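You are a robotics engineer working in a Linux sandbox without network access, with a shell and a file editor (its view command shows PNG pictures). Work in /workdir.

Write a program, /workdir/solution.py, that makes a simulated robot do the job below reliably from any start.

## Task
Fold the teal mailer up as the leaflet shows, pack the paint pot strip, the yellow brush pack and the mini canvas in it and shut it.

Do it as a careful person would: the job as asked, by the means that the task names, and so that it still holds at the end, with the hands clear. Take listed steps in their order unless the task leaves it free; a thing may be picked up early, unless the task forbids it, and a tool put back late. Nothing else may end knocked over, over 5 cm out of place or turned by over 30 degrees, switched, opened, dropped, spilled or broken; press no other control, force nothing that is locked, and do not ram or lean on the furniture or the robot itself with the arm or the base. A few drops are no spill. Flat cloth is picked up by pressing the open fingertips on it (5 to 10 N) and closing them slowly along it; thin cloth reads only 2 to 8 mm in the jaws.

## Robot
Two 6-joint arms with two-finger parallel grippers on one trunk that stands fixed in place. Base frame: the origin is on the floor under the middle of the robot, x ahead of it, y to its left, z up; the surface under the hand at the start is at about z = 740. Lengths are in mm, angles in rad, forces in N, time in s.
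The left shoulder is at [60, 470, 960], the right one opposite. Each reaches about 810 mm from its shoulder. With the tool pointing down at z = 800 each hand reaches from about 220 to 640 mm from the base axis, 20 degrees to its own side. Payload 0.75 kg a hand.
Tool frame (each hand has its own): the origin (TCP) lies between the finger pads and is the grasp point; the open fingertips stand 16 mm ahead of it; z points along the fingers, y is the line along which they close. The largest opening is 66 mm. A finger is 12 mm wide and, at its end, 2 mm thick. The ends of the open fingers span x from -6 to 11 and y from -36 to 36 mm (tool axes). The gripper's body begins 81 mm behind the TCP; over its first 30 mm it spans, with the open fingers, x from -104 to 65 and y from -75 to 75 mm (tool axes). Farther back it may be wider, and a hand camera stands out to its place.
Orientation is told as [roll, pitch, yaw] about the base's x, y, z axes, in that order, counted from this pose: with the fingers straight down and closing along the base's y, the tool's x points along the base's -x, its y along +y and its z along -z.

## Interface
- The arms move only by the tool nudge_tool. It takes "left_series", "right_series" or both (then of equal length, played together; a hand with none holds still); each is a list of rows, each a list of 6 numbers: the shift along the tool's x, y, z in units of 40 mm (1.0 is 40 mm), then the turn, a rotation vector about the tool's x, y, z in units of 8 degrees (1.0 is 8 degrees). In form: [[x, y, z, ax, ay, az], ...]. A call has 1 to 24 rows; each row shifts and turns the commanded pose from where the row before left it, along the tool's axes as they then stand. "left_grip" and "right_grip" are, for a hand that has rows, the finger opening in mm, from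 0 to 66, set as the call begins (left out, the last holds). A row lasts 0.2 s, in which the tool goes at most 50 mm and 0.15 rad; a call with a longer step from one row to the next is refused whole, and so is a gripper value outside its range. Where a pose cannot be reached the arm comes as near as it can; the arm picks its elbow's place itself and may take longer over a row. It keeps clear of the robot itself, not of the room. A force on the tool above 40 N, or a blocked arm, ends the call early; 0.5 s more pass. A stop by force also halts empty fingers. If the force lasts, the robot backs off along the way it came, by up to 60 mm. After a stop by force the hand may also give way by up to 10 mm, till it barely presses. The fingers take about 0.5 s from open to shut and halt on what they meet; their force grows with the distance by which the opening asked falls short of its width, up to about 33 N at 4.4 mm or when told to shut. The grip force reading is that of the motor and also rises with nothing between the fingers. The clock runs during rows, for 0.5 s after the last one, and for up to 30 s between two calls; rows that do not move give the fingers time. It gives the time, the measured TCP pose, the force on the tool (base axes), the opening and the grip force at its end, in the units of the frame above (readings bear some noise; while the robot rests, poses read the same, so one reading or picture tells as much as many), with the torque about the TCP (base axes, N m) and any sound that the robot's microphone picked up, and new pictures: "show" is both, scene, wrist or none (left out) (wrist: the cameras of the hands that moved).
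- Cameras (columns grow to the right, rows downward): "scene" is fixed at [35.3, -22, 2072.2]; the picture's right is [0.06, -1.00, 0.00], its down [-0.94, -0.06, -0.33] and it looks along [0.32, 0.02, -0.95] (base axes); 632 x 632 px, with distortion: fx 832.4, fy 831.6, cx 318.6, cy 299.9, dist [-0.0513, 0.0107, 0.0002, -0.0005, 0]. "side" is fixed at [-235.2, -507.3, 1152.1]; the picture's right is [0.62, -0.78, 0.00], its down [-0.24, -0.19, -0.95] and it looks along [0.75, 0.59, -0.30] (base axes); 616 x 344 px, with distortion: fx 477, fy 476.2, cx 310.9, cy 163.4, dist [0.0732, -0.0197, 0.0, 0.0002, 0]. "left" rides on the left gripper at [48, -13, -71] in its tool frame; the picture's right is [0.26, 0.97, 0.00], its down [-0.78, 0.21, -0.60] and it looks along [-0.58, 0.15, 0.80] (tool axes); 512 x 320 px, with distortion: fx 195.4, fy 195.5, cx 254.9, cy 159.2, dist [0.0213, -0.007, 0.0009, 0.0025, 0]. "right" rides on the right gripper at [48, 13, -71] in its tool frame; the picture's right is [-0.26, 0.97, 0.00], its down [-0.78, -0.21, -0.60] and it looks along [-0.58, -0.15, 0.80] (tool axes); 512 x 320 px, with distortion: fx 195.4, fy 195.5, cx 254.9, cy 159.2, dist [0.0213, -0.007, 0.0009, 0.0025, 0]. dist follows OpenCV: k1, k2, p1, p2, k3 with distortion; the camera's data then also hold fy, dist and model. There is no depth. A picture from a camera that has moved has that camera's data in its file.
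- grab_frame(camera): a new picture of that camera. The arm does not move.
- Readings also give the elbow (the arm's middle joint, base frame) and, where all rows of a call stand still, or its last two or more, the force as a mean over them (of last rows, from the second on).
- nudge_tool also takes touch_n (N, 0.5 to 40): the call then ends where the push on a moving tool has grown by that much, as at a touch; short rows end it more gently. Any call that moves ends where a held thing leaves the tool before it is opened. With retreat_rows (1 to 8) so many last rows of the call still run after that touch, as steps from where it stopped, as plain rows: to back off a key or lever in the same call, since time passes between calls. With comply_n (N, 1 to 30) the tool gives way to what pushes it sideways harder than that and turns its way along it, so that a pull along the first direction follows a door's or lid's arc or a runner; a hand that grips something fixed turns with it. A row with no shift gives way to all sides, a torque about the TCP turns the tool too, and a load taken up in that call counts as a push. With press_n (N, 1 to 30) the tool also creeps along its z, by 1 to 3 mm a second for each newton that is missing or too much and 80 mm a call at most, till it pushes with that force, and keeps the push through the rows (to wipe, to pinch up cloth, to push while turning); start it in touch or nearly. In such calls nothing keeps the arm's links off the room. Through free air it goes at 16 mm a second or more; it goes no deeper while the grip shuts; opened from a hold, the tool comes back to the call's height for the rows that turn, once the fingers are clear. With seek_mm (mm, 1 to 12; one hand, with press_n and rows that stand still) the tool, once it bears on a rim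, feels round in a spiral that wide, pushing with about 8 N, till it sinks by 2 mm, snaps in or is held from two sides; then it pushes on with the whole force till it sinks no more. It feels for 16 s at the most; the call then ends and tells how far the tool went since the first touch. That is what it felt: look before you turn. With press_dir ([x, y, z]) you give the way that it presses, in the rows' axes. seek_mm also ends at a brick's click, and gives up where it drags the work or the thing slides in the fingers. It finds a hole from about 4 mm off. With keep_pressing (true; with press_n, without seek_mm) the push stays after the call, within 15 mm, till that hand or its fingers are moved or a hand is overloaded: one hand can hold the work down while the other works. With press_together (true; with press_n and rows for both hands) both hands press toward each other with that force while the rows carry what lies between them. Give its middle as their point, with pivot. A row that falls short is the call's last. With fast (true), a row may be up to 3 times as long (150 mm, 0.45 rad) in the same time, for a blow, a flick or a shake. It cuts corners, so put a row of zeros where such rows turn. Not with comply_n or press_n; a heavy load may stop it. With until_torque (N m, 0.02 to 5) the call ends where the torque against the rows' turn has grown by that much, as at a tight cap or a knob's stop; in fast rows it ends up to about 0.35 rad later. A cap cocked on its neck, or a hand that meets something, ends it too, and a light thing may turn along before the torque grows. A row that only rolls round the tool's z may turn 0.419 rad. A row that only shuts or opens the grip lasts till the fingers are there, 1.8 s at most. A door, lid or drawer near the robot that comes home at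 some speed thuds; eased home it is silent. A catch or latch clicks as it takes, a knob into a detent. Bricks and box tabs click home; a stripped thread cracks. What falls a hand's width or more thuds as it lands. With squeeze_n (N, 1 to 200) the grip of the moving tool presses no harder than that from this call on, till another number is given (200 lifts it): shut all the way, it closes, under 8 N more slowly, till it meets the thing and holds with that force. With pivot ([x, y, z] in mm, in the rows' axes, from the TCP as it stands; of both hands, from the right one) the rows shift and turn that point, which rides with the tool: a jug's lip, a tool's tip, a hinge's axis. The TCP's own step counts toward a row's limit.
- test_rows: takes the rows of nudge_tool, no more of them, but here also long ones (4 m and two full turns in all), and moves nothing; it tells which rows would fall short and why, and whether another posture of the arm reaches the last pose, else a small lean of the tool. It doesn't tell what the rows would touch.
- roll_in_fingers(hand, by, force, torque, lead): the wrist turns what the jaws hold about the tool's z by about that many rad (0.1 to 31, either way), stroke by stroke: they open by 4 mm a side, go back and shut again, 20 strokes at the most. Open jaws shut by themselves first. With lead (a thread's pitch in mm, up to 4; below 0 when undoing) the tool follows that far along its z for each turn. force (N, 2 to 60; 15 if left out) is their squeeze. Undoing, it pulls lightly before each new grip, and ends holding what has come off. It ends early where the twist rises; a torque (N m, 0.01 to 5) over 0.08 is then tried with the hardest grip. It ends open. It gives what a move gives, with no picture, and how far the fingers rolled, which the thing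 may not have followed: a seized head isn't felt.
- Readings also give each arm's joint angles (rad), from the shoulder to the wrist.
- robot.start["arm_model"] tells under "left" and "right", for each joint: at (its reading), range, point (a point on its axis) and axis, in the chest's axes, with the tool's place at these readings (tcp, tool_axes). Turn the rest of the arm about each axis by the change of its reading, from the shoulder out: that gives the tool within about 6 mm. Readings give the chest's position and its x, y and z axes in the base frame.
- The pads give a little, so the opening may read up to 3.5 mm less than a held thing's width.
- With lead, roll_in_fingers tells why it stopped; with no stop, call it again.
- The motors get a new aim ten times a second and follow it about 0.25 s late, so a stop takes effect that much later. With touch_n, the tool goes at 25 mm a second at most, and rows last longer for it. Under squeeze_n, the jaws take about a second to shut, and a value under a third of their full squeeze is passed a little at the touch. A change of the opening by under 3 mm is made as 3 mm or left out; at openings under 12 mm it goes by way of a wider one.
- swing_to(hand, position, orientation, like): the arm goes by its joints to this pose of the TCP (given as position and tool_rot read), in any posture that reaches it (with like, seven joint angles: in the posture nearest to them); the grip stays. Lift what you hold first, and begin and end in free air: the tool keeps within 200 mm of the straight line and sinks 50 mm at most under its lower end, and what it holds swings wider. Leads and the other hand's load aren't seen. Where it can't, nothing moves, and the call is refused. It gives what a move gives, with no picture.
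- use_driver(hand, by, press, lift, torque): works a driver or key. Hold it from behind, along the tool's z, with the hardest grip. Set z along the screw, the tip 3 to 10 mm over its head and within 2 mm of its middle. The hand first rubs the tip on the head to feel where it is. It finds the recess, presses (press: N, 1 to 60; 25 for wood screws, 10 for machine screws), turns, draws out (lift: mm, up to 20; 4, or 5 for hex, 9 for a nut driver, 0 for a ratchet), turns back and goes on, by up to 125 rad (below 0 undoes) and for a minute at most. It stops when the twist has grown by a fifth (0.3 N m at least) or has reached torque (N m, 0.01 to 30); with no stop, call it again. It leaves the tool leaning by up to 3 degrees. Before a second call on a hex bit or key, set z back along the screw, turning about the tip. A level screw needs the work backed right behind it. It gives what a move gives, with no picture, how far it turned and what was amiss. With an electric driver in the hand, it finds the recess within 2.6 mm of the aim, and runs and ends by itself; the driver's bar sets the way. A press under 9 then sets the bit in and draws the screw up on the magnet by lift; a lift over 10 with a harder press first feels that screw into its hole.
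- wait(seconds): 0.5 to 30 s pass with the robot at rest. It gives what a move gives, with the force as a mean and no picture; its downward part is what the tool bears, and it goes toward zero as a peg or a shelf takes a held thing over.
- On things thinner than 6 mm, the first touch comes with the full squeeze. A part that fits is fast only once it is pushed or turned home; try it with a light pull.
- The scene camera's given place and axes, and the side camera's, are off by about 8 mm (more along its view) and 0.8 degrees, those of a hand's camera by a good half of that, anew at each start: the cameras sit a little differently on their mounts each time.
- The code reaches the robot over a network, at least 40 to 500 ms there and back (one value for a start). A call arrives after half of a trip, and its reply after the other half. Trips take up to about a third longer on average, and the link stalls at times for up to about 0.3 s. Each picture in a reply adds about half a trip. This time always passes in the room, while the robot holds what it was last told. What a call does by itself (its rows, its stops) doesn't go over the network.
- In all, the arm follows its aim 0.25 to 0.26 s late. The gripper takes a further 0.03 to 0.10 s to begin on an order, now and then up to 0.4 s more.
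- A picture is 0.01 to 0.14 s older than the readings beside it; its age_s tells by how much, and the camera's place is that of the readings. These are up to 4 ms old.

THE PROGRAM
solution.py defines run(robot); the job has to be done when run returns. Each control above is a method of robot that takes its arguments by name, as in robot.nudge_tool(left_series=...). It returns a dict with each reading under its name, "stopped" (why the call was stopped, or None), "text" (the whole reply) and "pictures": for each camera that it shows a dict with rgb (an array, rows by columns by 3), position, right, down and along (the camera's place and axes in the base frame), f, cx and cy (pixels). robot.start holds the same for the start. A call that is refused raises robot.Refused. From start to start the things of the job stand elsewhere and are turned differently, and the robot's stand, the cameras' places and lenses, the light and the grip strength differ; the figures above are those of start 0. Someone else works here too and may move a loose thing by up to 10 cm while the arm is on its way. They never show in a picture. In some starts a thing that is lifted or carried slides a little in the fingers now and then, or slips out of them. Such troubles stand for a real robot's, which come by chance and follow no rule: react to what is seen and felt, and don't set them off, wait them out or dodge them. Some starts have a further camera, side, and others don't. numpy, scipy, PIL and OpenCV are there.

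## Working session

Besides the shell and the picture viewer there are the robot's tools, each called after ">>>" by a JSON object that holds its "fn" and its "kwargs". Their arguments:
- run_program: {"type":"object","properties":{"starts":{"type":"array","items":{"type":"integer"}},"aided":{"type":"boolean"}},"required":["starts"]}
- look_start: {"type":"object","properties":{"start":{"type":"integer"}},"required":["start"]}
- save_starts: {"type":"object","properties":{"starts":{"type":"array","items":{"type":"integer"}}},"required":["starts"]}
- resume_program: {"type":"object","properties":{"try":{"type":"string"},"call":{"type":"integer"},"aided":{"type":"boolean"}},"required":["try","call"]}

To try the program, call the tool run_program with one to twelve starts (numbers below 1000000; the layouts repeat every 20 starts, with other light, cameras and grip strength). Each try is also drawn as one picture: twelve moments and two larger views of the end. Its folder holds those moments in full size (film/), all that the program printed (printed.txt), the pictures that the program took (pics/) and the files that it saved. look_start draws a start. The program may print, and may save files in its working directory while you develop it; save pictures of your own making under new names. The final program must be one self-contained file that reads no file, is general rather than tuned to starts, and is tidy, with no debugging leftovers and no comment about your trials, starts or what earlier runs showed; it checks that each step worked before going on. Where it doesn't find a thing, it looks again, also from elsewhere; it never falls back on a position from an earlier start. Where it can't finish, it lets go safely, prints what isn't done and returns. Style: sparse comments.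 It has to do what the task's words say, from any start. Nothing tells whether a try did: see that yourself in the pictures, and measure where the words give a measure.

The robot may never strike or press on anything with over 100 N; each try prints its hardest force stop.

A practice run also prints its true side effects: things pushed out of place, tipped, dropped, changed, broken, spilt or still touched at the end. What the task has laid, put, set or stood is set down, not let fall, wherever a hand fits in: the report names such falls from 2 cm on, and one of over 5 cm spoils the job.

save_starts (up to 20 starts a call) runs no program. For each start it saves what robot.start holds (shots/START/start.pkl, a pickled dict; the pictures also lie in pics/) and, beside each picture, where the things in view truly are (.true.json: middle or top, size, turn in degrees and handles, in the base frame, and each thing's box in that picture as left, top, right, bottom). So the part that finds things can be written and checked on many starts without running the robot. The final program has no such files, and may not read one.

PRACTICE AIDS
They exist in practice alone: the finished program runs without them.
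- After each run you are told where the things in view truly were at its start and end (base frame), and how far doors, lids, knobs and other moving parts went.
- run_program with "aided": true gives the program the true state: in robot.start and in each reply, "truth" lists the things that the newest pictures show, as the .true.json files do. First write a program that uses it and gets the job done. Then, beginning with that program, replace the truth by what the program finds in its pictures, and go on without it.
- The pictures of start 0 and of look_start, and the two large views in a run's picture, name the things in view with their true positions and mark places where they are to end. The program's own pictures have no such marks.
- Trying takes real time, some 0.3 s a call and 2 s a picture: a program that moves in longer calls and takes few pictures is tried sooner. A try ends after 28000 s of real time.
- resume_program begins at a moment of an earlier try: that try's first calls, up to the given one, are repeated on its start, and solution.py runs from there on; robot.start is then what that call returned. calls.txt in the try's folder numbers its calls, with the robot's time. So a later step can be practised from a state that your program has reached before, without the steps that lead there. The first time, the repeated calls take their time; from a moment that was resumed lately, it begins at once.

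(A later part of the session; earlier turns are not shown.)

>>> {"fn": "run_program", "kwargs": {"starts": [16], "aided": true}}

```text
start 16: the program ran to its end; ended at 29 s after 21 calls; force stops 0; side effects: none; picture: runs/002_start16/film.png
truly, at the start (base frame, mm): teal mailer middle [350.0, -20.0, 741.0], turned -93.0 degrees; paint pot strip middle [442.0, 382.0, 749.0], turned 10.0 degrees; teal mailer inside top [354.0, -20.0, 743.0], turned -93.0 degrees; yellow brush pack middle [593.0, -249.0, 748.0], turned 50.0 degrees; mini canvas middle [454.0, -358.0, 748.0], turned 92.0 degrees; teal mailer left wall top middle [360.0, 146.0, 741.0], turned to 0.0 degrees (shut 90.0, open 0.0); teal mailer left inner wall middle [362.0, 178.0, 741.0], turned to 0.0 degrees (shut 90.0, open 0.0); teal mailer left outer wall middle [358.0, 113.0, 741.0], turned to 0.0 degrees (shut 90.0, open 0.0); teal mailer left back ear middle [447.0, 102.0, 741.0], turned to 0.0 degrees (shut 90.0, open 0.0); teal mailer left front ear middle [268.0, 112.0, 741.0], turned to -0.0 degrees (shut 90.0, open 0.0); teal mailer left lid wing middle [538.0, 83.0, 741.0], turned to 0.0 degrees (shut 90.0, open 0.0); teal mailer back wall middle [441.0, -25.0, 741.0], turned to -0.0 degrees (shut 90.0, open 0.0); teal mailer right wall top middle [341.0, -185.0, 741.0], turned to 0.0 degrees (shut 90.0, open 0.0); teal mailer right inner wall middle [339.0, -218.0, 741.0], turned to 0.0 degrees (shut 90.0, open 0.0); teal mailer right outer wall middle [343.0, -153.0, 741.0], turned to 0.0 degrees (shut 90.0, open 0.0); teal mailer right back ear middle [433.0, -152.0, 741.0], turned to 0.0 degrees (shut 90.0, open 0.0)
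truly, at the end (base frame, mm): teal mailer middle [350.0, -20.0, 741.0], turned -93.0 degrees; paint pot strip middle [442.0, 382.0, 749.0], turned 10.0 degrees; teal mailer inside top [354.0, -20.0, 743.0], turned -93.0 degrees; yellow brush pack middle [593.0, -249.0, 748.0], turned 50.0 degrees; mini canvas middle [454.0, -358.0, 748.0], turned 92.0 degrees; teal mailer right outer wall middle [343.0, -153.0, 741.0], turned to 0.0 degrees (shut 90.0, open 0.0); teal mailer left wall top middle [360.0, 146.0, 741.0], turned to 0.0 degrees (shut 90.0, open 0.0); teal mailer left outer wall middle [358.0, 113.0, 741.0], turned to 0.0 degrees (shut 90.0, open 0.0); teal mailer right wall top middle [341.0, -185.0, 741.0], turned to 0.0 degrees (shut 90.0, open 0.0); teal mailer left inner wall middle [362.0, 178.0, 741.0], turned to 0.0 degrees (shut 90.0, open 0.0); teal mailer right inner wall middle [339.0, -218.0, 741.0], turned to 0.0 degrees (shut 90.0, open 0.0); teal mailer right back ear middle [433.0, -152.0, 741.0], turned to 0.0 degrees (shut 90.0, open 0.0); teal mailer left front ear middle [268.0, 112.0, 741.0], turned to -0.0 degrees (shut 90.0, open 0.0); teal mailer right front ear middle [254.0, -142.0, 741.0], turned to -0.0 degrees (shut 90.0, open 0.0); teal mailer left back ear middle [447.0, 102.0, 741.0], turned to 0.0 degrees (shut 90.0, open 0.0); teal mailer back wall middle [441.0, -25.0, 741.0], turned to -0.0 degrees (shut 90.0, open 0.0)
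truly, parts that move: teal mailer left wall top turns from 90 (shut) to 0 (open) degrees: 0 at the start, 0 to 0 on the way, 0 at the end; teal mailer left inner wall turns from 90 (shut) to 0 (open) degrees: 0 at the start, 0 to 0 on the way, 0 at the end; teal mailer left outer wall turns from 90 (shut) to 0 (open) degrees: 0 at the start, 0 to 0 on the way, 0 at the end; teal mailer left back ear turns from 90 (shut) to 0 (open) degrees: 0 at the start, 0 to 0 on the way, 0 at the end; teal mailer left front ear turns from 90 (shut) to 0 (open) degrees: -0 at the start, -0 to -0 on the way, -0 at the end; teal mailer left lid wing turns from 90 (shut) to 0 (open) degrees: 0 at the start, 0 to 0 on the way, 0 at the end; teal mailer back wall turns from 90 (shut) to 0 (open) degrees: -0 at the start, -0 to -0 on the way, -0 at the end; teal mailer right wall top turns from 90 (shut) to 0 (open) degrees: 0 at the start, 0 to 0 on the way, 0 at the end
136. 880.] err [-2.3 -1.3 -3.4] rot [ 0.1 -0.  -0.1] F [0.8, -2.5, -1.3] None real 7.5
c right t 16.7 cmd [ 350. -160.  886.] err [-0.8 -1.9 -3.1] rot [-0.5  0.3  0.1] F [-0.4, -0.1, 0.5] None real 7.5
c left t 17.7 cmd [350. 134. 880.] err [-2.4  1.3 -3.1] rot [ 0.2 -0.  -0.1] F [-2.3, 3.5, -1.2] None real 7.7
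c right t 17.7 cmd [ 350. -160.  884.] err [ 0.1 -0.8 -0.8] rot [-0.2 -0.   0.1] F [0.0, -0.2, 0.2] None real 7.7
c left t 18.6 cmd [350. 132. 880.] err [-1.7  2.2 -1.5] rot [ 0.2 -0.  -0.1] F [-1.6, 2.4, -0.1] None real 8.0
c right t 18.6 cmd [ 350. -160.  882.] err [ 0.8 -0.1  1.2] rot [ 0.  -0.2  0.1] F [0.6, -0.7, 1.3] None real 8.0
c left t 19.6 cmd [350. 130. 880.] err [-0.4  2.6  0.7] rot [-0.1 -0.3 -0.1] F [-2.6, 3.9, -0.4] None real 8.2
c right t 19.6 cmd [ 350. -160.  880.] err [1.6 0.9 3.2] rot [ 0.2 -0.5  0.1] F [-0.1, -0.1, 0.3] None real 8.2
d left t 21.4 cmd [350. 130. 850.] err [-1.  -2.1 -0.3] rot [ 0.2  0.2 -0.3] F [2.1, -2.9, -0.7] None real 9.8
d right t 21.4 cmd [ 350. -160.  850.] err [0.9 3.  2.8] rot [ 0.  -0.5  0.5] F [1.3, 2.3, 0.2] None real 9.8
e left t 25.4 cmd [350. 130. 850.] err [0.8 2.1 2.3] rot [-0.2 -0.   1. ] F [-2.4, 3.1, 0.5] None real 11.7
e right t 25.4 cmd [ 350. -160.  850.] err [ 0.  -1.7  1.9] rot [ 0.   0.1 -1. ] F [-3.7, -3.7, 0.2] None real 11.7
shut left t 28.0 cmd [350. 130. 850.] err [1.4 1.5 2.3] rot [-0.3 -0.1  0.3] F [0.3, 0.2, 1.3] None real 13.3
shut right t 28.0 cmd [ 350. -160.  850.] err [ 1.2 -1.8  2. ] rot [-0.2 -0.1 -0.5] F [-2.8, -3.2, 0.5] None real 13.3
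t: 28.0
left_position: [351.4, 131.5, 852.3]
left_tool_rot: [0.002, -0.006, -1.564]
left_contact_force: [0.3, 0.2, 1.3]
left_mean force: [-1.08, 1.8, 0.21]
left_moment: [0.02, 0.04, 0.01]
left_width: 0.0
left_grasp_force: 16.0
left_joint angles: [0.859, 0.459, 0.0, 1.637, 0.0, 1.04, -0.705]
left_elbow: [182.1, 328.9, 1203.0]
right_position: [351.2, -161.8, 852.0]
right_tool_rot: [-0.002, 0.004, 1.562]
right_contact_force: [-2.8, -3.2, 0.5]
right_mean force: [-2.19, -3.05, 0.36]
right_moment: [0.05, 0.02, -0.02]
right_width: 0.0
right_grasp_force: 17.1
right_joint angles: [0.815, 0.4, 0.0, 1.74, -0.005, 1.004, -0.744]
right_elbow: [178.2, -345.0, 1212.9]
left joints allow a turn about the tool's z of: [2.269, -3.665]
right joints allow a turn about the tool's z of: [3.665, -2.269]
chest position: [-0.0, 0.1, 960.0]
chest axes: [[1.0, 0.0, 0.0], [0.0, 1.0, 0.0], [0.0, 0.0, 1.0]]
dict_keys(['stopped', 'text', 'taken', 'truth', 'pictures'])
```

```bash
cd /workdir/runs/002_start16; ls . pics film; cut -c1-400 printed.txt | head -80; cat calls.txt | cut -c1-200 | head
```

```text
.:
calls.txt
film
film.png
pics
printed.txt
solution.py

film:
00_0s.png
01_2s.png
02_2s.png
03_9s.png
04_14s.png
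05_20s.png
06_20s.png
07_21s.png
08_25s.png
09_28s.png
10_28s.png
11_29s.png

pics:
000_left.json
000_left.png
000_right.json
000_right.png
000_scene.json
000_scene.png
000_side.json
000_side.png
001_left.json
001_left.png
001_right.json
001_right.png
001_scene.json
001_scene.png
005_left.json
005_left.png
005_right.json
005_right.png
005_scene.json
005_scene.png
019_left.json
019_left.png
019_right.json
019_right.png
019_scene.json
019_scene.png
020_left.json
020_left.png
020_right.json
020_right.png
020_scene.json
020_scene.png
021_side.json
021_side.png
022_left.json
022_left.png
022_right.json
022_right.png
022_scene.json
022_scene.png
023_side.json
023_side.png
dict_keys(['stopped', 'text', 't', 'left_position', 'left_tool_rot', 'left_contact_force', 'left_moment', 'left_width', 'left_grasp_force', 'left_joint angles', 'left_elbow', 'right_position', 'right_tool_rot', 'right_contact_force', 'right_moment', 'right_width', 'right_grasp_force', 'right_joint angles', 'right_elbow', 'chest position', 'chest axes', 'truth', 'pictures', 'arm_model'])
['teal mailer', 'paint pot strip', 'teal mailer inside', 'yellow brush pack', 'mini canvas', 'teal mailer left wall top', 'teal mailer left inner wall', 'teal mailer left outer wall', 'teal mailer left back ear', 'teal mailer left front ear', 'teal mailer left lid wing', 'teal mailer back wall', 'teal mailer right wall top', 'teal mailer right inner wall', 'teal mailer right outer wall', 'teal mai
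a left t 2.4 cmd [ 400.  330. 1000.] err [-0.6 -1.5 -1.7] rot [-0.2  0.4  0. ] F [4.3, -2.3, 0.7] None real 1.7
a right t 2.4 cmd [ 400. -330. 1000.] err [ 0.8  2.  -1.1] rot [ 0.1  0.3 -0. ] F [4.6, 1.7, 0.8] None real 1.7
t: 2.4
left_position: [399.4, 328.5, 998.3]
left_tool_rot: [-0.004, 0.007, 0.0]
left_contact_force: [4.3, -2.3, 0.7]
left_moment: [0.08, 0.03, 0.04]
left_width: 66.0
left_grasp_force: 0.1
left_joint angles: [0.391, 0.051, 0.0, 1.717, 0.007, 1.381, 0.389]
left_elbow: [129.0, 441.9, 1257.0]
right_position: [400.8, -328.0, 998.9]
right_tool_rot: [0.001, 0.005, 0.0]
right_contact_force: [4.6, 1.7, 0.8]
right_moment: [-0.06, 0.06, -0.07]
right_width: 66.0
right_grasp_force: 0.0
right_joint angles: [0.393, 0.054, 0.0, 1.71, 0.003, 1.381, 0.391]
right_elbow: [130.0, -441.1, 1255.9]
left joints allow a turn about the tool's z of: [3.316, -2.618]
right joints allow a turn about the tool's z of: [2.618, -3.316]
chest position: [-0.0, 0.1, 960.0]
chest axes: [[1.0, 0.0, 0.0], [0.0, 1.0, 0.0], [0.0, 0.0, 1.0]]
dict_keys(['stopped', 'text', 't', 'left_position', 'left_tool_rot', 'left_contact_force', 'left_moment', 'left_width', 'left_grasp_force', 'left_joint angles', 'left_elbow', 'right_position', 'right_tool_rot', 'right_contact_force', 'right_moment', 'right_width', 'right_grasp_force', 'right_joint angles', 'right_elbow', "left joints allow a turn about the tool's z of", "right joints allow a turn 
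zero left t 3.8 cmd [ 400.  330. 1000.] err [-0.9 -1.4 -1.7] rot [-0.3  0.3  0. ] F [5.1, -2.9, 1.5] None real 2.0
zero right t 3.8 cmd [ 400. -330. 1000.] err [ 0.7  1.9 -1.1] rot [ 0.1  0.3 -0. ] F [4.2, 2.2, 1.2] None real 2.0
zero left t 4.8 cmd [ 400.  330. 1000.] err [-1.  -1.4 -1.8] rot [-0.3  0.3  0. ] F [4.2, -2.2, 0.8] None real 2.2
zero right t 4.8 cmd [ 400. -330. 1000.] err [ 0.6  1.8 -1.1] rot [ 0.1  0.3 -0. ] F [4.0, 1.8, 1.8] None real 2.2
zero left t 5.7 cmd [ 400.  330. 1000.] err [-1.1 -1.3 -1.8] rot [-0.3  0.3  0. ] F [4.5, -2.0, 0.6] None real 2.5
zero right t 5.7 cmd [ 400. -330. 1000.] err [ 0.5  1.8 -1.1] rot [ 0.1  0.3 -0. ] F [4.4, 2.2, 0.2] None real 2.5
[{'name': 'teal mailer', 'centre': [350.0, -20.0, 741.0], 'size': [206.0, 123.0, 3.0], 'yaw': -93.0, 'tilt': 0, 'foot_top_z': [740.0, 743.0]}, {'name': 'paint pot strip', 'centre': [442.0, 382.0, 749.0], 'size': [154.0, 24.0, 19.0], 'yaw': 10.0, 'tilt': 0, 'foot_top_z': [740.0, 759.0]}, {'name': 'teal mailer inside', 'top': [354.0, -20.0, 743.0], 'size': [162.0, 96.0], 'yaw': -93.0}, {'name': 'yel
b left t 8.5 cmd [350. 130. 880.] err [-1.1  2.8  1.3] rot [-0.  -0.1 -0.2] F [-1.9, 4.5, 1.3] None real 4.0
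b right t 8.5 cmd [ 350. -160.  880.] err [-0.8 -2.2  0.7] rot [-0.2 -0.   0.1] F [-3.1, -3.9, 0.4] None real 4.0
zero left t 9.9 cmd [350. 130. 880.] err [-0.7  2.3  1.3] rot [-0.  -0.2 -0.1] F [-3.7, 3.5, 0.8] None real 4.3
zero right t 9.9 cmd [ 350. -160.  880.] err [-0.4 -1.9  0.7] rot [-0.1 -0.1  0.1] F [-2.3, -3.4, 0.2] None real 4.3
zero left t 10.9 cmd [350. 130. 880.] err [-0.7  2.1  1.3] rot [-0.1 -0.2 -0.1] F [-2.6, 3.9, 1.2] None real 4.5
zero right t 10.9 cmd [ 350. -160.  880.] err [-0.3 -1.7  0.8] rot [-0.1 -0.1  0.1] F [-2.5, -2.8, 0.4] None real 4.5
zero left t 11.8 cmd [350. 130. 880.] err [-0.6  1.9  1.4] rot [-0.1 -0.2 -0.1] F [-3.0, 3.6, 0.2] None real 4.7
zero right t 11.8 cmd [ 350. -160.  880.] err [-0.2 -1.3  0.8] rot [-0.1 -0.1  0.1] F [-1.8, -4.1, -0.1] None real 4.7
c left t 12.8 cmd [350. 132. 880.] err [-0.3 -0.4  1.4] rot [-0.2 -0.3 -0.1] F [-1.1, 1.9, 1.0] None real 5.0
c right t 12.8 cmd [ 350. -160.  882.] err [-0.5 -1.6 -1.1] rot [-0.2 -0.   0.1] F [-2.1, -3.0, -0.4] None real 5.0
c left t 13.8 cmd [350. 134. 880.] err [ 0.1 -2.9  1.4] rot [-0.3 -0.4 -0.1] F [0.9, -2.4, 0.9] None real 5.2
c right t 13.8 cmd [ 350. -160.  884.] err [-0.9 -2.1 -2.7] rot [-0.4  0.1  0.1] F [-1.7, -1.7, 0.2] None real 5.2
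c left t 14.8 cmd [350. 136. 880.] err [-1.2 -3.1 -0.7] rot [-0.1 -0.2 -0.1] F [1.5, -3.6, 0.2] None real 5.7
c right t 14.8 cmd [ 350. -160.  886.] err [-1.  -2.  -3.7] rot [-0.6  0.3  0.1] F [-2.0, -1.9, -1.3] None real 5.7
c left t 15.7 cmd [350. 138. 880.] err [-2.3 -3.5 -3.3] rot [ 0.1 -0.  -0.1] F [2.7, -3.5, 0.8] None real 7.2
c right t 15.7 cmd [ 350. -160.  888.] err [-1.3 -2.3 -5.3] rot [-0.7  0.4  0.1] F [-1.5, -0.8, -2.6] None real 7.2
c left t 16.7 cmd [350. 136. 880.] err [-2.3 -1.3 -3.4] rot [ 0.1 -0.  -0.1] F [0.8, -2.5, -1.3] None real 7.5
c right t 16.7 cmd [ 350. -160.  886.] err [-0.8 -1.9 -3.1] rot [-0.5  0.3  0.1] F [-0.4, -0.1, 0.5] None real 7.5
c left t 17.7 cmd [350. 134. 880.] err [-2.4  1.3 -3.1] rot [ 0.2 -0.  -0.1] F [-2.3, 3.5, -1.2] None real 7.7
c right t 17.7 cmd [ 350. -160.  884.] err [ 0.1 -0.8 -0.8] rot [-0.2 -0.   0.1] F [0.0, -0.2, 0.2] None real 7.7
c left t 18.6 cmd [350. 132. 880.] err [-1.7  2.2 -1.5] rot [ 0.2 -0.  -0.1] F [-1.6, 2.4, -0.1] None real 8.0
c right t 18.6 cmd [ 350. -160.  882.] err [ 0.8 -0.1  1.2] rot [ 0.  -0.2  0.1] F [0.6, -0.7, 1.3] None real 8.0
c left t 19.6 cmd [350. 130. 880.] err [-0.4  2.6  0.7] rot [-0.1 -0.3 -0.1] F [-2.6, 3.9, -0.4] None real 8.2
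c right t 19.6 cmd [ 350. -160.  880.] err [1.6 0.9 3.2] rot [ 0.2 -0.5  0.1] F [-0.1, -0.1, 0.3] None real 8.2
d left t 21.4 cmd [350. 130. 850.] err [-1.  -2.1 -0.3] rot [ 0.2  0.2 -0.3] F [2.1, -2.9, -0.7] None real 9.8
d right t 21.4 cmd [ 350. -160.  850.] err [0.9 3.  2.8] rot [ 0.  -0.5  0.5] F [1.3, 2.3, 0.2] None real 9.8
e left t 25.4 cmd [350. 130. 850.] err [0.8 2.1 2.3] rot [-0.2 -0.   1. ] F [-2.4, 3.1, 0.5] None real 11.7
e right t 25.4 cmd [ 350. -160.  850.] err [ 0.  -1.7  1.9] rot [ 0.   0.1 -1. ] F [-3.7, -3.7, 0.2] None real 11.7
shut left t 28.0 cmd [350. 130. 850.] err [1.4 1.5 2.3] rot [-0.3 -0.1  0.3] F [0.3, 0.2, 1.3] None real 13.3
shut right t 28.0 cmd [ 350. -160.  850.] err [ 1.2 -1.8  2. ] rot [-0.2 -0.1 -0.5] F [-2.8, -3.2, 0.5] None real 13.3
t: 28.0
left_position: [351.4, 131.5, 852.3]
left_tool_rot: [0.002, -0.006, -1.564]
left_contact_force: [0.3, 0.2, 1.3]
left_mean force: [-1.08, 1.8, 0.21]
left_moment: [0.02, 0.04, 0.01]
left_width: 0.0
left_grasp_force: 16.0
left_joint angles: [0.859, 0.459, 0.0, 1.637, 0.0, 1.04, -0.705]
left_elbow: [182.1, 328.9, 1203.0]
right_position: [351.2, -161.8, 852.0]
right_tool_rot: [-0.002, 0.004, 1.562]
right_contact_force: [-2.8, -3.2, 0.5]
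right_mean force: [-2.19, -3.05, 0.36]
right_moment: [0.05, 0.02, -0.02]
right_width: 0.0
right_grasp_force: 17.1
1 2.4 s nudge_tool
2 3.8 s nudge_tool
3 4.8 s nudge_tool
4 5.7 s nudge_tool
5 8.5 s nudge_tool
6 9.9 s nudge_tool
7 10.9 s nudge_tool
8 11.8 s nudge_tool
9 12.8 s nudge_tool
10 13.8 s nudge_tool
```

```bash
cd /workdir; cat > dev/mont.py <<'E'
import sys,cv2,numpy as np
# mont.py out cols scale files...
out,cols,sc=sys.argv[1],int(sys.argv[2]),float(sys.argv[3])
ims=[]
for f in sys.argv[4:]:
    crop=None
    if ':' in f: f,crop=f.split(':'); crop=[int(x) for x in crop.split(',')]
    im=cv2.imread(f)
    if im is None: continue
    if crop: im=im[crop[1]:crop[3],crop[0]:crop[2]]
    im=cv2.resize(im,None,fx=sc,fy=sc,interpolation=cv2.INTER_CUBIC if sc>1 else cv2.INTER_AREA)
    im=(255*(im/255.)**0.75).astype(np.uint8)
    cv2.putText(im,f.split('/')[-1][:-4],(3,14),0,0.5,(0,255,255),1)
    ims.append(im)
rows=[]
for i in range(0,len(ims),cols):
    r=ims[i:i+cols];H=max(a.shape[0] for a in r)
    rows.append(np.hstack([np.pad(a,((0,H-a.shape[0]),(0,2),(0,0))) for a in r]))
W=max(r.shape[1] for r in rows)
cv2.imwrite(out,np.vstack([np.pad(r,((0,2),(0,W-r.shape[1]),(0,0))) for r in rows]))
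E
cd runs/002_start16/pics; python3 /workdir/dev/mont.py /workdir/tmp/m.png 3 1.2 005_left.png 005_right.png 019_left.png 020_left.png 022_left.png 022_right.png 021_side.png 023_side.png; python3 -c "
import cv2;print(cv2.imread('../film/05_20s.png').shape,cv2.imread('../film.png').shape)"
```

```text
(400, 640, 3) (1000, 1280, 3)
```

View /workdir/tmp/m.png

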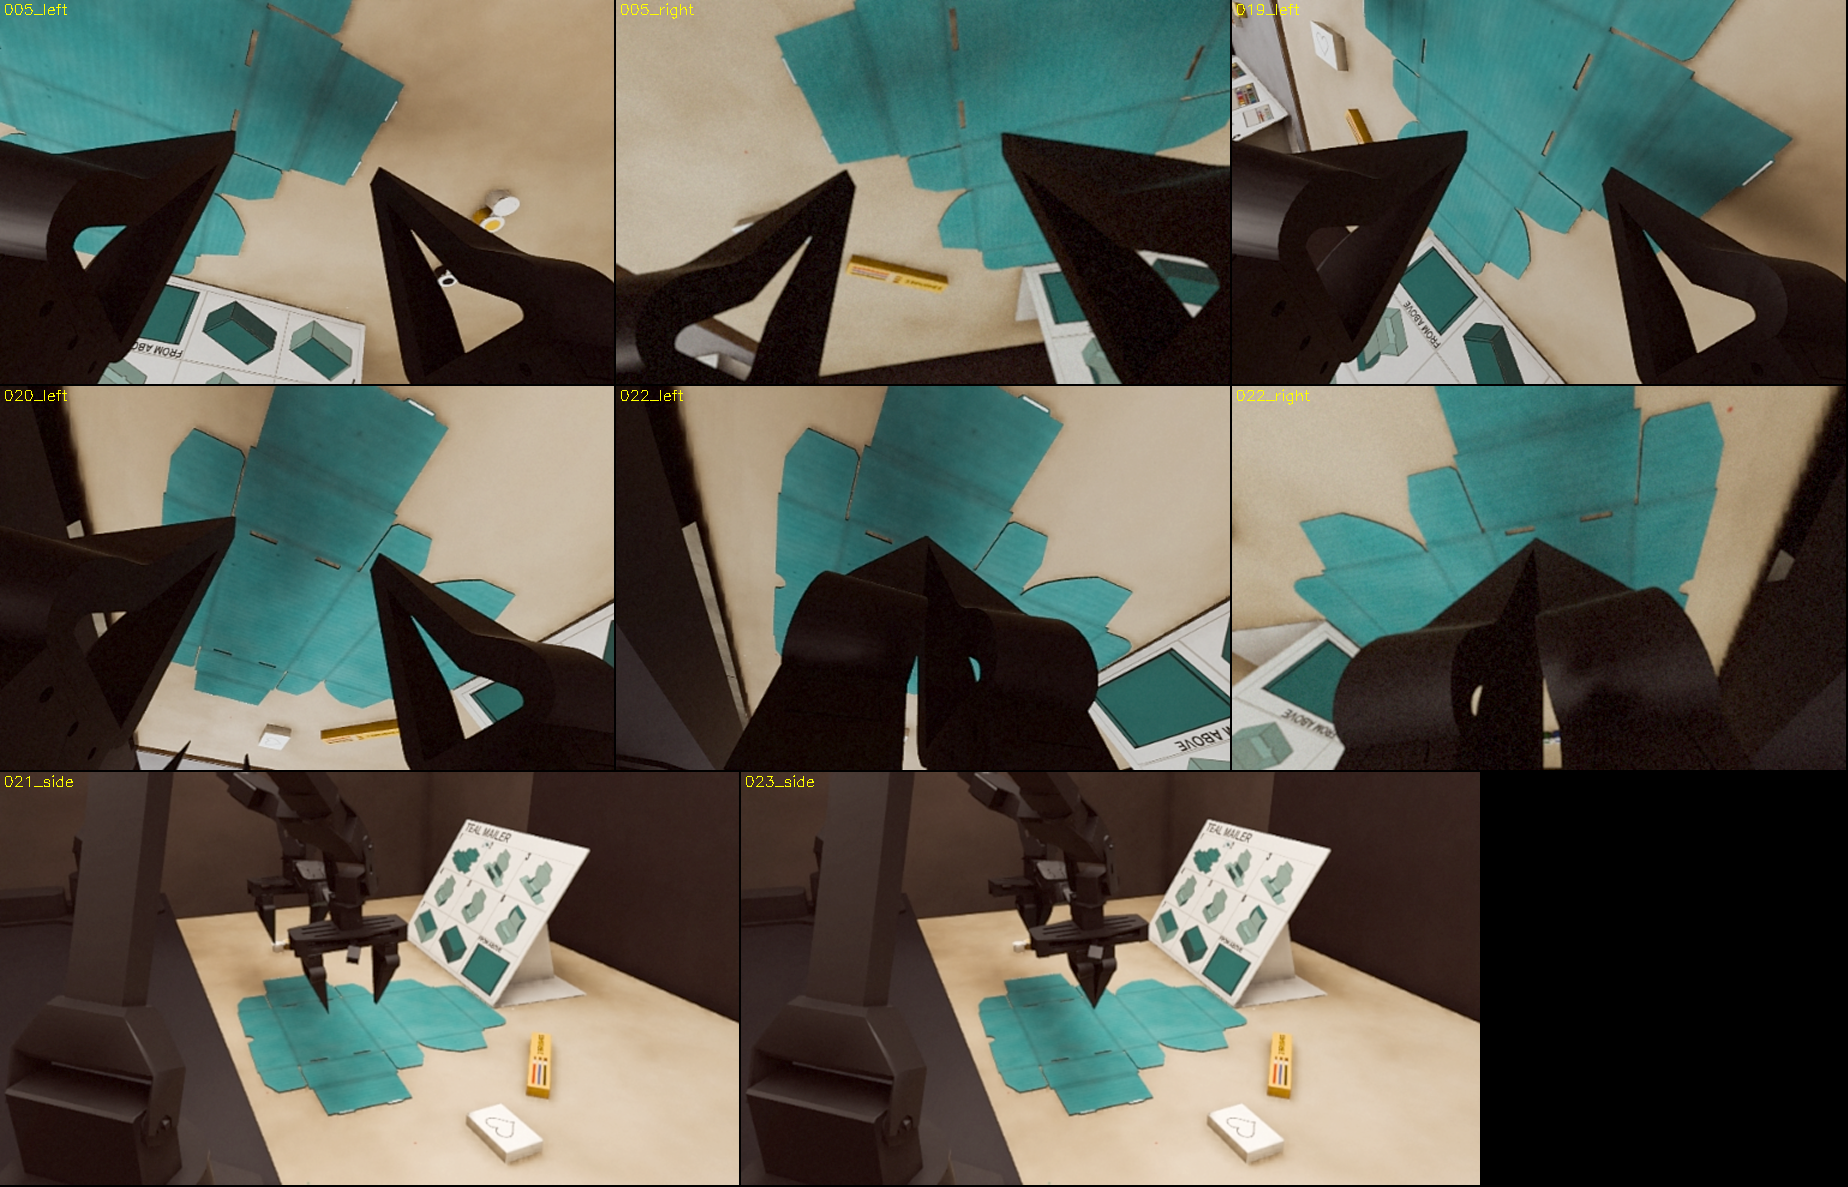

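View /workdir/runs/002_start16/film.png

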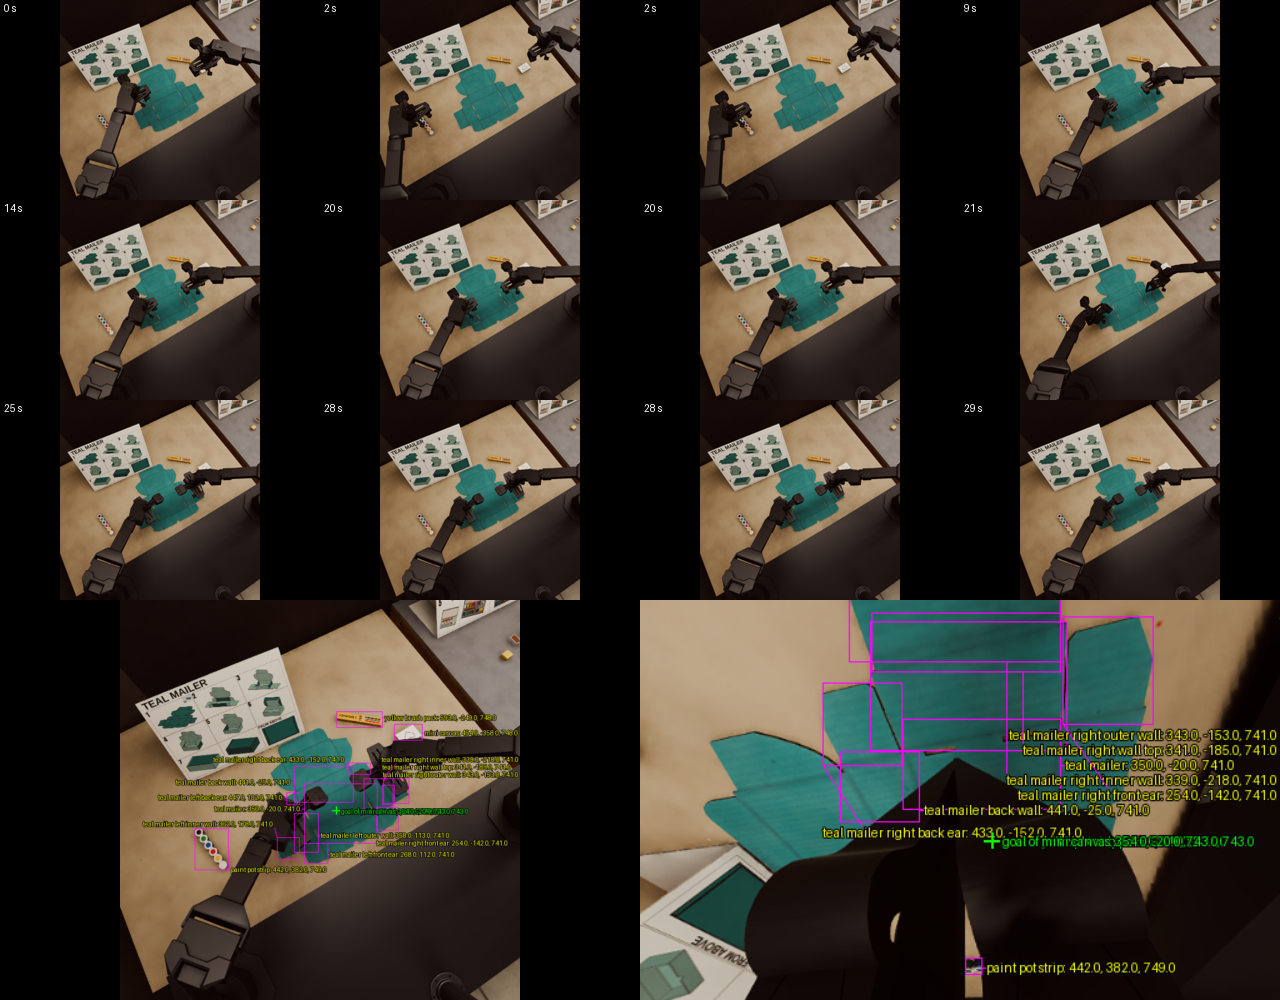

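```bash
cd /workdir/dev && cat > base1.py <<'E'
import time, pickle
import numpy as np
import cv2
from scipy.spatial.transform import Rotation as Rot
np.set_printoptions(precision=1, suppress=True, linewidth=200)
R0 = np.diag([-1.0, 1.0, -1.0])
HANDS = ('left', 'right')
def rpy2R(r): return Rot.from_euler('xyz', r).as_matrix() @ R0
def rv(R): return Rot.from_matrix(R).as_rotvec()
def ex(v): return Rot.from_rotvec(v).as_matrix()
def Rx(d): return ex([np.radians(d), 0, 0])
def Ry(d): return ex([0, np.radians(d), 0])
def Rz(d): return ex([0, 0, np.radians(d)])
def V(*a): return np.array(a, float)

class Rig:
    def __init__(s, robot):
        s.r = robot; s.last = robot.start; s.n = 0
        s.cmd = {h: s.meas(h) for h in HANDS}
        s.o = V(0, 0, 740); s.M = np.eye(3)
        s.log = []
        s.T = {}
        s.note(robot.start)
    def note(s, r):
        for t in r.get('truth', []): s.T[t['name'].replace('teal mailer ', '')] = t
        s.fresh = {t['name'].replace('teal mailer ', '') for t in r.get('truth', [])}
    def true_frame(s):
        m = s.T['teal mailer']; s.o = V(*m['centre'][:2], 740); s.M = Rz(m['yaw'] + 90)
    def meas(s, h): return np.array(s.last[h + '_position']), rpy2R(s.last[h + '_tool_rot'])
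    def P(s, p, R, tip=(2.5, 0, 16)):
        R = s.M @ R @ R0
        return s.o + s.M @ V(*p) - R @ V(*tip), R
    def angles(s):
        ab = lambda n: ''.join(w[0] for w in n.split()) if ' ' in n else n
        m = s.T['teal mailer']
        return 'box %s %s tilt %s ' % (s.M.T @ (V(*m['centre']) - s.o), m['yaw'], m['tilt']) + ' '.join('%s=%.0f' % (ab(n), s.T[n]['now']) for n in sorted(s.fresh) if 'now' in s.T[n])
    def go(s, tag='', left=None, right=None, step=20., astep=0.12, show=None, hold=0, quiet=False, **kw):
        paths = {h: (w if isinstance(w, list) else [w]) for h, w in (('left', left), ('right', right)) if w is not None}
        K = max(len(w) for w in paths.values())
        rows = {h: [] for h in paths}; poses = {h: [] for h in paths}
        cur = dict(s.cmd)
        for k in range(K):
            tg = {h: w[min(k, len(w) - 1)] for h, w in paths.items()}
            n = max(int(np.ceil(max(1, np.linalg.norm(tg[h][0] - cur[h][0]) / step, np.linalg.norm(rv(cur[h][1].T @ tg[h][1])) / astep))) for h in tg)
            for h in tg:
                (p, R), (p1, R1) = cur[h], tg[h]; w = rv(R.T @ R1)
                for i in range(n):
                    rows[h].append([float(x) for x in (*((R @ ex(w * i / n)).T @ (p1 - p) / n / 40), *(w / n / np.radians(8)))])
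                    poses[h].append((p + (p1 - p) * (i + 1) / n, R @ ex(w * (i + 1) / n)))
                cur[h] = tg[h]
        for h in rows:
            rows[h] += [[0.] * 6] * hold; poses[h] += [cur[h]] * hold
        N = len(next(iter(rows.values())))
        for i in range(0, N, 24):
            a = {h + '_series': rows[h][i:i + 24] for h in rows}
            if show and i + 24 >= N: a['show'] = show
            r = s.r.nudge_tool(**a, **kw); s.last = r; s.note(r); s.n += 1
            for h in rows: s.cmd[h] = poses[h][min(i + 24, N) - 1]
            if r['stopped']:
                print('STOP', r['stopped'], '|', r['text'].split('t: ')[0][:300])
                for h in rows: s.cmd[h] = s.meas(h)
                break
        if not quiet: s.report(tag, rows)
        s.keep(tag, r)
        return r
    def keep(s, tag, r):
        s.log.append(dict(tag=tag, cmd=dict(s.cmd), **{k: v for k, v in r.items()}))
    def save(s): pickle.dump(s.log, open('log.pkl', 'wb'))
    def report(s, tag, hs=HANDS):
        r = s.last; o = '%d %s ' % (s.n, tag)
        for h in hs:
            p, R = s.meas(h)
            o += '%s tip %s err %s F %s w %.1f | ' % (h[0].upper(), s.M.T @ (p + R @ V(2.5, 0, 16) - s.o), s.M.T @ (p - s.cmd[h][0]), s.M.T @ V(*r.get(h + '_mean force', r[h + '_contact_force'])), r[h + '_width'])
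        snd = [l for l in r['text'].split('\n') if 'sound' in l or 'heard' in l]
        print(o, s.angles() if s.T else '', *snd)
    def snap(s, *cams):
        fr = set()
        for c in cams:
            r = s.r.grab_frame(camera=c); s.note(r); fr |= s.fresh; s.keep('snap', r)
        s.fresh = fr
        if s.T: print('   snap', s.angles())
E
cat > e2.py <<'E'
def run(robot):
    g = Rig(robot); g.true_frame(); P = g.P; I = np.eye(3)
    # look at the right gripper with the left camera
    g.go('a', left=P((0, 200, 220), I), right=P((0, -100, 200), I))
    g.go('look', left=P((0, 90, 215), Rx(-70) @ Rz(90)), right=P((0, -40, 170), Rz(90)), show='wrist')
    g.snap('side')
    g.go('look', right=P((0, -40, 170), Rz(0)), show='wrist'); g.snap('left', 'side')
    g.go('look', right=P((0, -40, 170), Rz(90)), right_grip=0, show='wrist'); g.snap('left')
    g.go('a', left=P((0, 250, 150), I), right=P((0, -60, 60), Rx(20)), right_grip=0)
    g.go('b', right=P((0, -60, 20), Rx(20)), hold=2)
    for z in (12, 9, 6, 3, 0, -3, -6, -9, -12, -6, 0, 6, 20):
        g.go('z%d' % z, right=P((0, -60, z), Rx(20)), hold=3)
    r = g.go('touch', right=P((0, -60, -20), Rx(20)), touch_n=4, step=5)
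    print(r['text'])
    g.go('zero', right=g.cmd['right'], hold=3)
    g.go('up', right=P((0, -60, 30), Rx(20)), hold=3)
    g.go('dn', right=P((0, -60, 20), Rx(20)), hold=3)
    g.save()
E
cat base1.py e2.py > ../solution.py
```

```text
(no output)
```

>>> {"fn": "run_program", "kwargs": {"starts": [16], "aided": true}}

```text
start 16: the program ran to its end; ended at 48 s after 27 calls; force stops 0; side effects: none; picture: runs/003_start16/film.png
truly, at the start (base frame, mm): teal mailer middle [350.0, -20.0, 741.0], turned -93.0 degrees; paint pot strip middle [442.0, 382.0, 749.0], turned 10.0 degrees; teal mailer inside top [354.0, -20.0, 743.0], turned -93.0 degrees; yellow brush pack middle [593.0, -249.0, 748.0], turned 50.0 degrees; mini canvas middle [454.0, -358.0, 748.0], turned 92.0 degrees; teal mailer left wall top middle [360.0, 146.0, 741.0], turned to 0.0 degrees (shut 90.0, open 0.0); teal mailer left inner wall middle [362.0, 178.0, 741.0], turned to 0.0 degrees (shut 90.0, open 0.0); teal mailer left outer wall middle [358.0, 113.0, 741.0], turned to 0.0 degrees (shut 90.0, open 0.0); teal mailer left back ear middle [447.0, 102.0, 741.0], turned to 0.0 degrees (shut 90.0, open 0.0); teal mailer left front ear middle [268.0, 112.0, 741.0], turned to -0.0 degrees (shut 90.0, open 0.0); teal mailer left lid wing middle [538.0, 83.0, 741.0], turned to 0.0 degrees (shut 90.0, open 0.0); teal mailer back wall middle [441.0, -25.0, 741.0], turned to -0.0 degrees (shut 90.0, open 0.0); teal mailer right wall top middle [341.0, -185.0, 741.0], turned to 0.0 degrees (shut 90.0, open 0.0); teal mailer right inner wall middle [339.0, -218.0, 741.0], turned to 0.0 degrees (shut 90.0, open 0.0); teal mailer right outer wall middle [343.0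, -153.0, 741.0], turned to 0.0 degrees (shut 90.0, open 0.0); teal mailer right back ear middle [433.0, -152.0, 741.0], turned to 0.0 degrees (shut 90.0, open 0.0)
truly, at the end (base frame, mm): teal mailer middle [350.0, -20.0, 741.0], turned -93.0 degrees; paint pot strip middle [442.0, 382.0, 749.0], turned 10.0 degrees; teal mailer inside top [354.0, -20.0, 743.0], turned -93.0 degrees; yellow brush pack middle [593.0, -249.0, 748.0], turned 50.0 degrees; mini canvas middle [454.0, -358.0, 748.0], turned 92.0 degrees; teal mailer right outer wall middle [342.0, -153.0, 742.0], turned to 0.0 degrees (shut 90.0, open 0.0); teal mailer back wall middle [441.0, -25.0, 741.0], turned to -0.0 degrees (shut 90.0, open 0.0); teal mailer right wall top middle [341.0, -186.0, 742.0], turned to -0.0 degrees (shut 90.0, open 0.0); teal mailer front wall middle [259.0, -15.0, 742.0], turned to 0.1 degrees (shut 90.0, open 0.0); teal mailer right back ear middle [432.0, -152.0, 742.0], turned to 0.0 degrees (shut 90.0, open 0.0); teal mailer right front ear middle [253.0, -142.0, 742.0], turned to 0.0 degrees (shut 90.0, open 0.0); teal mailer right inner wall middle [339.0, -218.0, 742.0], turned to -0.0 degrees (shut 90.0, open 0.0); teal mailer left inner wall middle [361.0, 178.0, 742.0], turned to 0.0 degrees (shut 90.0, open 0.0); teal mailer left wall top middle [359.0, 146.0, 742.0], turned to 0.0 degrees (shut 90.0, open 0.0); teal mailer right lid wing middle [525.0, -144.0, 742.0], turned to 0.0 degrees (shut 90.0, open 0.0); teal mailer lid middle [530.0, -30.0, 741.0], turned to 0.0 degrees (shut 90.0, open 0.0)
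truly, parts that move: teal mailer left wall top turns from 90 (shut) to 0 (open) degrees: 0 at the start, 0 to 0 on the way, 0 at the end; teal mailer left inner wall turns from 90 (shut) to 0 (open) degrees: 0 at the start, 0 to 0 on the way, 0 at the end; teal mailer left outer wall turns from 90 (shut) to 0 (open) degrees: 0 at the start, 0 to 0 on the way, 0 at the end; teal mailer left back ear turns from 90 (shut) to 0 (open) degrees: 0 at the start, 0 to 0 on the way, 0 at the end; teal mailer left front ear turns from 90 (shut) to 0 (open) degrees: -0 at the start, -0 to -0 on the way, -0 at the end; teal mailer left lid wing turns from 90 (shut) to 0 (open) degrees: 0 at the start, 0 to 0 on the way, 0 at the end; teal mailer back wall turns from 90 (shut) to 0 (open) degrees: -0 at the start, -0 to -0 on the way, -0 at the end; teal mailer right wall top turns from 90 (shut) to 0 (open) degrees: 0 at the start, 0 to 0 on the way, -0 at the end
-0 rlw=0 row=0 rwt=-0
16 z-6 R tip [  1.2 -55.6  -0.9] err [1.1 4.3 5.1] F [-2.5 -2.1  8. ] w 0.0 |  box [0.9 2.  1. ] -93.0 tilt 0 bw=0 fw=0 liw=0 lwt=0 lid=-0 rbe=0 rfe=0 riw=-0 rlw=0 row=0 rwt=-0
17 z0 R tip [  0.5 -57.4  -0.6] err [ 0.5  2.6 -0.6] F [1.3 1.6 0.4] w 0.0 |  box [0. 0. 1.] -93.0 tilt 0 bw=-0 fw=0 liw=0 lwt=0 lid=0 rbe=0 rfe=0 riw=-0 rlw=0 row=0 rwt=-0
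18 z6 R tip [ -1.1 -59.4  -0.7] err [-1.   0.8 -6.6] F [ 2.1  2.4 -2.8] w 0.0 |  box [0. 0. 1.] -93.0 tilt 0 bw=-0 fw=0 liw=0 lwt=0 lid=0 rbe=0 rfe=0 riw=-0 rlw=0 row=0 rwt=-0
19 z20 R tip [ -0.9 -59.2  14.4] err [-0.8  1.  -5.5] F [ 2.4  2.7 -2.8] w 0.0 |  box [0. 0. 1.] -93.0 tilt 0 bw=-0 fw=0 liw=0 lwt=0 lid=0 rbe=0 rfe=0 riw=-0 rlw=0 row=0 rwt=-0
STOP stopped in row 7 (right hand): the force on the tool changed by as much as was asked; the commanded pose now lies on the row's line, as far along as the tool got | 
20 touch R tip [  1.1 -56.9  -0.9] err [0. 0. 0.] F [0.1 0.8 1.6] w 0.0 |  box [0. 0. 1.] -93.0 tilt 0 bw=0 fw=0 liw=0 lwt=0 lid=0 rbe=0 rfe=0 riw=-0 rlw=0 row=0 rwt=-0
t: 43.4
left_position: [366.1, 231.0, 904.1]
left_tool_rot: [-0.002, 0.003, -0.048]
left_contact_force: [-1.5, 1.3, -0.7]
left_moment: [-0.06, -0.03, -0.02]
left_width: 66.0
left_grasp_force: 0.1
left_joint angles: [0.661, 0.215, 0.0, 1.831, 0.005, 1.1, 0.611]
left_elbow: [156.0, 395.0, 1240.0]
right_position: [350.3, -82.5, 754.1]
right_tool_rot: [0.351, -0.005, -0.051]
right_contact_force: [0.1, 0.8, 1.6]
right_moment: [0.12, -0.04, 0.0]
right_width: 0.0
right_grasp_force: 15.9
right_joint angles: [0.84, 0.642, 0.0, 1.765, 0.463, 0.499, 0.508]
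right_elbow: [212.0, -301.0, 1163.9]
right joints allow a turn about the tool's z of: [2.443, -3.491]
chest position: [-0.0, 0.1, 960.0]
chest axes: [[1.0, 0.0, 0.0], [0.0, 1.0, 0.0], [0.0, 0.0, 1.0]]
stopped in row 7 (right hand): the force on the tool changed by as much as was asked; the commanded pose now lies on the row's line, as far along as the tool got
21 zero R tip [  1.1 -57.1  -0.8] err [ 0.  -0.2  0.1] F [0.8 1.  0.3] w 0.0 |  box [0. 0. 1.] -93.0 tilt 0 bw=-0 fw=0 liw=0 lwt=0 lid=0 rbe=0 rfe=0 riw=-0 rlw=0 row=0 rwt=-0
22 up R tip [ -2.1 -60.   24.2] err [-2.   0.2 -5.7] F [ 2.5  2.9 -2.5] w 0.0 |  box [0. 0. 1.] -93.0 tilt 0 bw=-0 fw=0 liw=0 lwt=0 lid=0 rbe=0 rfe=0 riw=-0 rlw=0 row=0 rwt=-0
23 dn R tip [  0.1 -57.4  25. ] err [0.1 2.5 5. ] F [0.3 1.  0.9] w 0.0 |  box [0. 0. 1.] -93.0 tilt 0 bw=-0 fw=0 liw=0 lwt=0 lid=0 rbe=0 rfe=0 riw=-0 rlw=0 row=0 rwt=-0
```

```bash
cd /workdir/runs/003_start16; ls . pics | tr '\n' ' '; cut -c1-130 printed.txt | head -24;cd pics; python3 /workdir/dev/mont.py /workdir/tmp/m.png 2 1.8 002_left.png 005_left.png 008_left.png 003_side.png 006_side.png
```

```text
.: calls.txt film film.png log.pkl pics printed.txt solution.py  pics: 000_left.json 000_left.png 000_right.json 000_right.png 000_scene.json 000_scene.png 000_side.json 000_side.png 002_left.json 002_left.png 002_right.json 002_right.png 004_side.json 004_side.png 005_right.json 005_right.png 006_left.json 006_left.png 007_side.json 007_side.png 009_right.json 009_right.png 010_left.json 010_left.png 1 a L tip [ -0.6 197.2 216.8] err [-0.5 -2.8 -3.2] F [ 3.9 -4.1  0.3] w 66.0 | R tip [   0.6 -101.4  203.2] err [ 0.6 -1.4  3.2] F
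2 look L tip [  2.6  90.5 220.7] err [2.5 0.5 5.6] F [1.1 0.3 1.5] w 66.0 | R tip [  1.7 -42.7 170.2] err [ 1.7 -2.7  0.2] F [-3.1
   snap box [0. 0. 1.] -93.0 tilt 0 bw=-0 fw=0 lbe=0 liw=0 low=0 lwt=0 rbe=0 rfe=-0 riw=0 row=0 rwt=0
3 look R tip [ -0.3 -39.7 170.5] err [-0.4  0.4  0.5] F [-2.1 -3.2 -1.5] w 66.0 |  box [0. 0. 1.] -93.0 tilt 0 bw=-0 fw=0 lbe=0 li
   snap box [0. 0. 1.] -93.0 tilt 0 bw=-0 fw=0 lbe=0 liw=0 low=0 lwt=0 rbe=0 rfe=-0 riw=0 row=0 rwt=0
4 look R tip [  1.9 -41.  170.9] err [ 1.9 -1.   0.9] F [-0.6 -0.1  0.3] w 0.0 |  box [0. 0. 1.] -93.0 tilt 0 bw=-0 fw=0 lbe=0 liw
   snap box [0. 0. 1.] -93.0 tilt 0 bw=-0 fw=0 lbe=0 liw=0 low=0 lwt=0 rbe=0 rfe=-0 riw=0 row=0 rwt=0
5 a L tip [  2.4 250.6 146.7] err [ 2.5  0.7 -3.3] F [ 4.7 -2.9 -0.6] w 66.0 | R tip [ -1.1 -57.7  55.1] err [-1.   2.5 -4.8] F [ 
6 b R tip [  0.7 -55.9  24. ] err [0.6 4.1 4. ] F [0.  0.8 1.8] w 0.0 |  box [0. 0. 1.] -93.0 tilt 0 bw=-0 fw=0 liw=0 lwt=0 lid=-0
7 z12 R tip [  0.7 -55.8  16.6] err [0.6 4.2 4.6] F [0.1 0.6 1.7] w 0.0 |  box [0. 0. 1.] -93.0 tilt 0 bw=-0 fw=0 liw=0 lwt=0 lid=
8 z9 R tip [  0.6 -56.5  12.9] err [0.6 3.4 3.9] F [-0.3 -0.1  1.6] w 0.0 |  box [0. 0. 1.] -93.0 tilt 0 bw=-0 fw=0 liw=0 lwt=0 li
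9 z6 R tip [  0.4 -56.6   9.9] err [0.4 3.3 3.9] F [-0.8 -0.5  1.7] w 0.0 |  box [0. 0. 1.] -93.0 tilt 0 bw=-0 fw=0 liw=0 lwt=0 li
10 z3 R tip [  0.1 -56.9   6.6] err [0.1 3.1 3.6] F [-1.2 -0.6  1.5] w 0.0 |  box [0. 0. 1.] -93.0 tilt 0 bw=-0 fw=0 liw=0 lwt=0 l
11 z0 R tip [ -0.1 -57.    3.8] err [-0.1  3.   3.8] F [-1.2 -1.   2.1] w 0.0 |  box [0. 0. 1.] -93.0 tilt 0 bw=-0 fw=0 liw=0 lwt=
12 z-3 R tip [  0.2 -56.8   1.3] err [0.2 3.1 4.3] F [-1.  -0.6  1.9] w 0.0 |  box [0. 0. 1.] -93.0 tilt 0 bw=-0 fw=0 liw=0 lwt=0 
13 z-6 R tip [  0.7 -56.7  -0.9] err [0.7 3.3 5.1] F [-1.6 -1.9  4.4] w 0.0 |  box [0. 0. 1.] -93.0 tilt 0 bw=-0 fw=0 liw=-0 lwt=-
14 z-9 R tip [  0.9 -56.   -1. ] err [0.8 3.9 8. ] F [-3.3 -4.8  9.7] w 0.0 |  box [0.9 1.1 1. ] -93.0 tilt 0 bw=0 fw=0 liw=0 lwt=
15 z-12 R tip [  1.2 -55.6  -1. ] err [ 1.1  4.3 11. ] F [-4.9 -6.3 13. ] w 0.0 |  box [0.9 2.  1. ] -93.0 tilt 0 bw=0 fw=0 liw=0 
16 z-6 R tip [  1.2 -55.6  -0.9] err [1.1 4.3 5.1] F [-2.5 -2.1  8. ] w 0.0 |  box [0.9 2.  1. ] -93.0 tilt 0 bw=0 fw=0 liw=0 lwt=
17 z0 R tip [  0.5 -57.4  -0.6] err [ 0.5  2.6 -0.6] F [1.3 1.6 0.4] w 0.0 |  box [0. 0. 1.] -93.0 tilt 0 bw=-0 fw=0 liw=0 lwt=0 l
18 z6 R tip [ -1.1 -59.4  -0.7] err [-1.   0.8 -6.6] F [ 2.1  2.4 -2.8] w 0.0 |  box [0. 0. 1.] -93.0 tilt 0 bw=-0 fw=0 liw=0 lwt=
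19 z20 R tip [ -0.9 -59.2  14.4] err [-0.8  1.  -5.5] F [ 2.4  2.7 -2.8] w 0.0 |  box [0. 0. 1.] -93.0 tilt 0 bw=-0 fw=0 liw=0 lwt
STOP stopped in row 7 (right hand): the force on the tool changed by as much as was asked; the commanded pose now lies on the row'
20 touch R tip [  1.1 -56.9  -0.9] err [0. 0. 0.] F [0.1 0.8 1.6] w 0.0 |  box [0. 0. 1.] -93.0 tilt 0 bw=0 fw=0 liw=0 lwt=0 lid=0[ WARN:0@0.029] global loadsave.cpp:275 findDecoder imread_('005_left.png'): can't open/read file: check file path/integrity
[ WARN:0@0.029] global loadsave.cpp:275 findDecoder imread_('008_left.png'): can't open/read file: check file path/integrity
[ WARN:0@0.029] global loadsave.cpp:275 findDecoder imread_('003_side.png'): can't open/read file: check file path/integrity
[ WARN:0@0.029] global loadsave.cpp:275 findDecoder imread_('006_side.png'): can't open/read file: check file path/integrity
```

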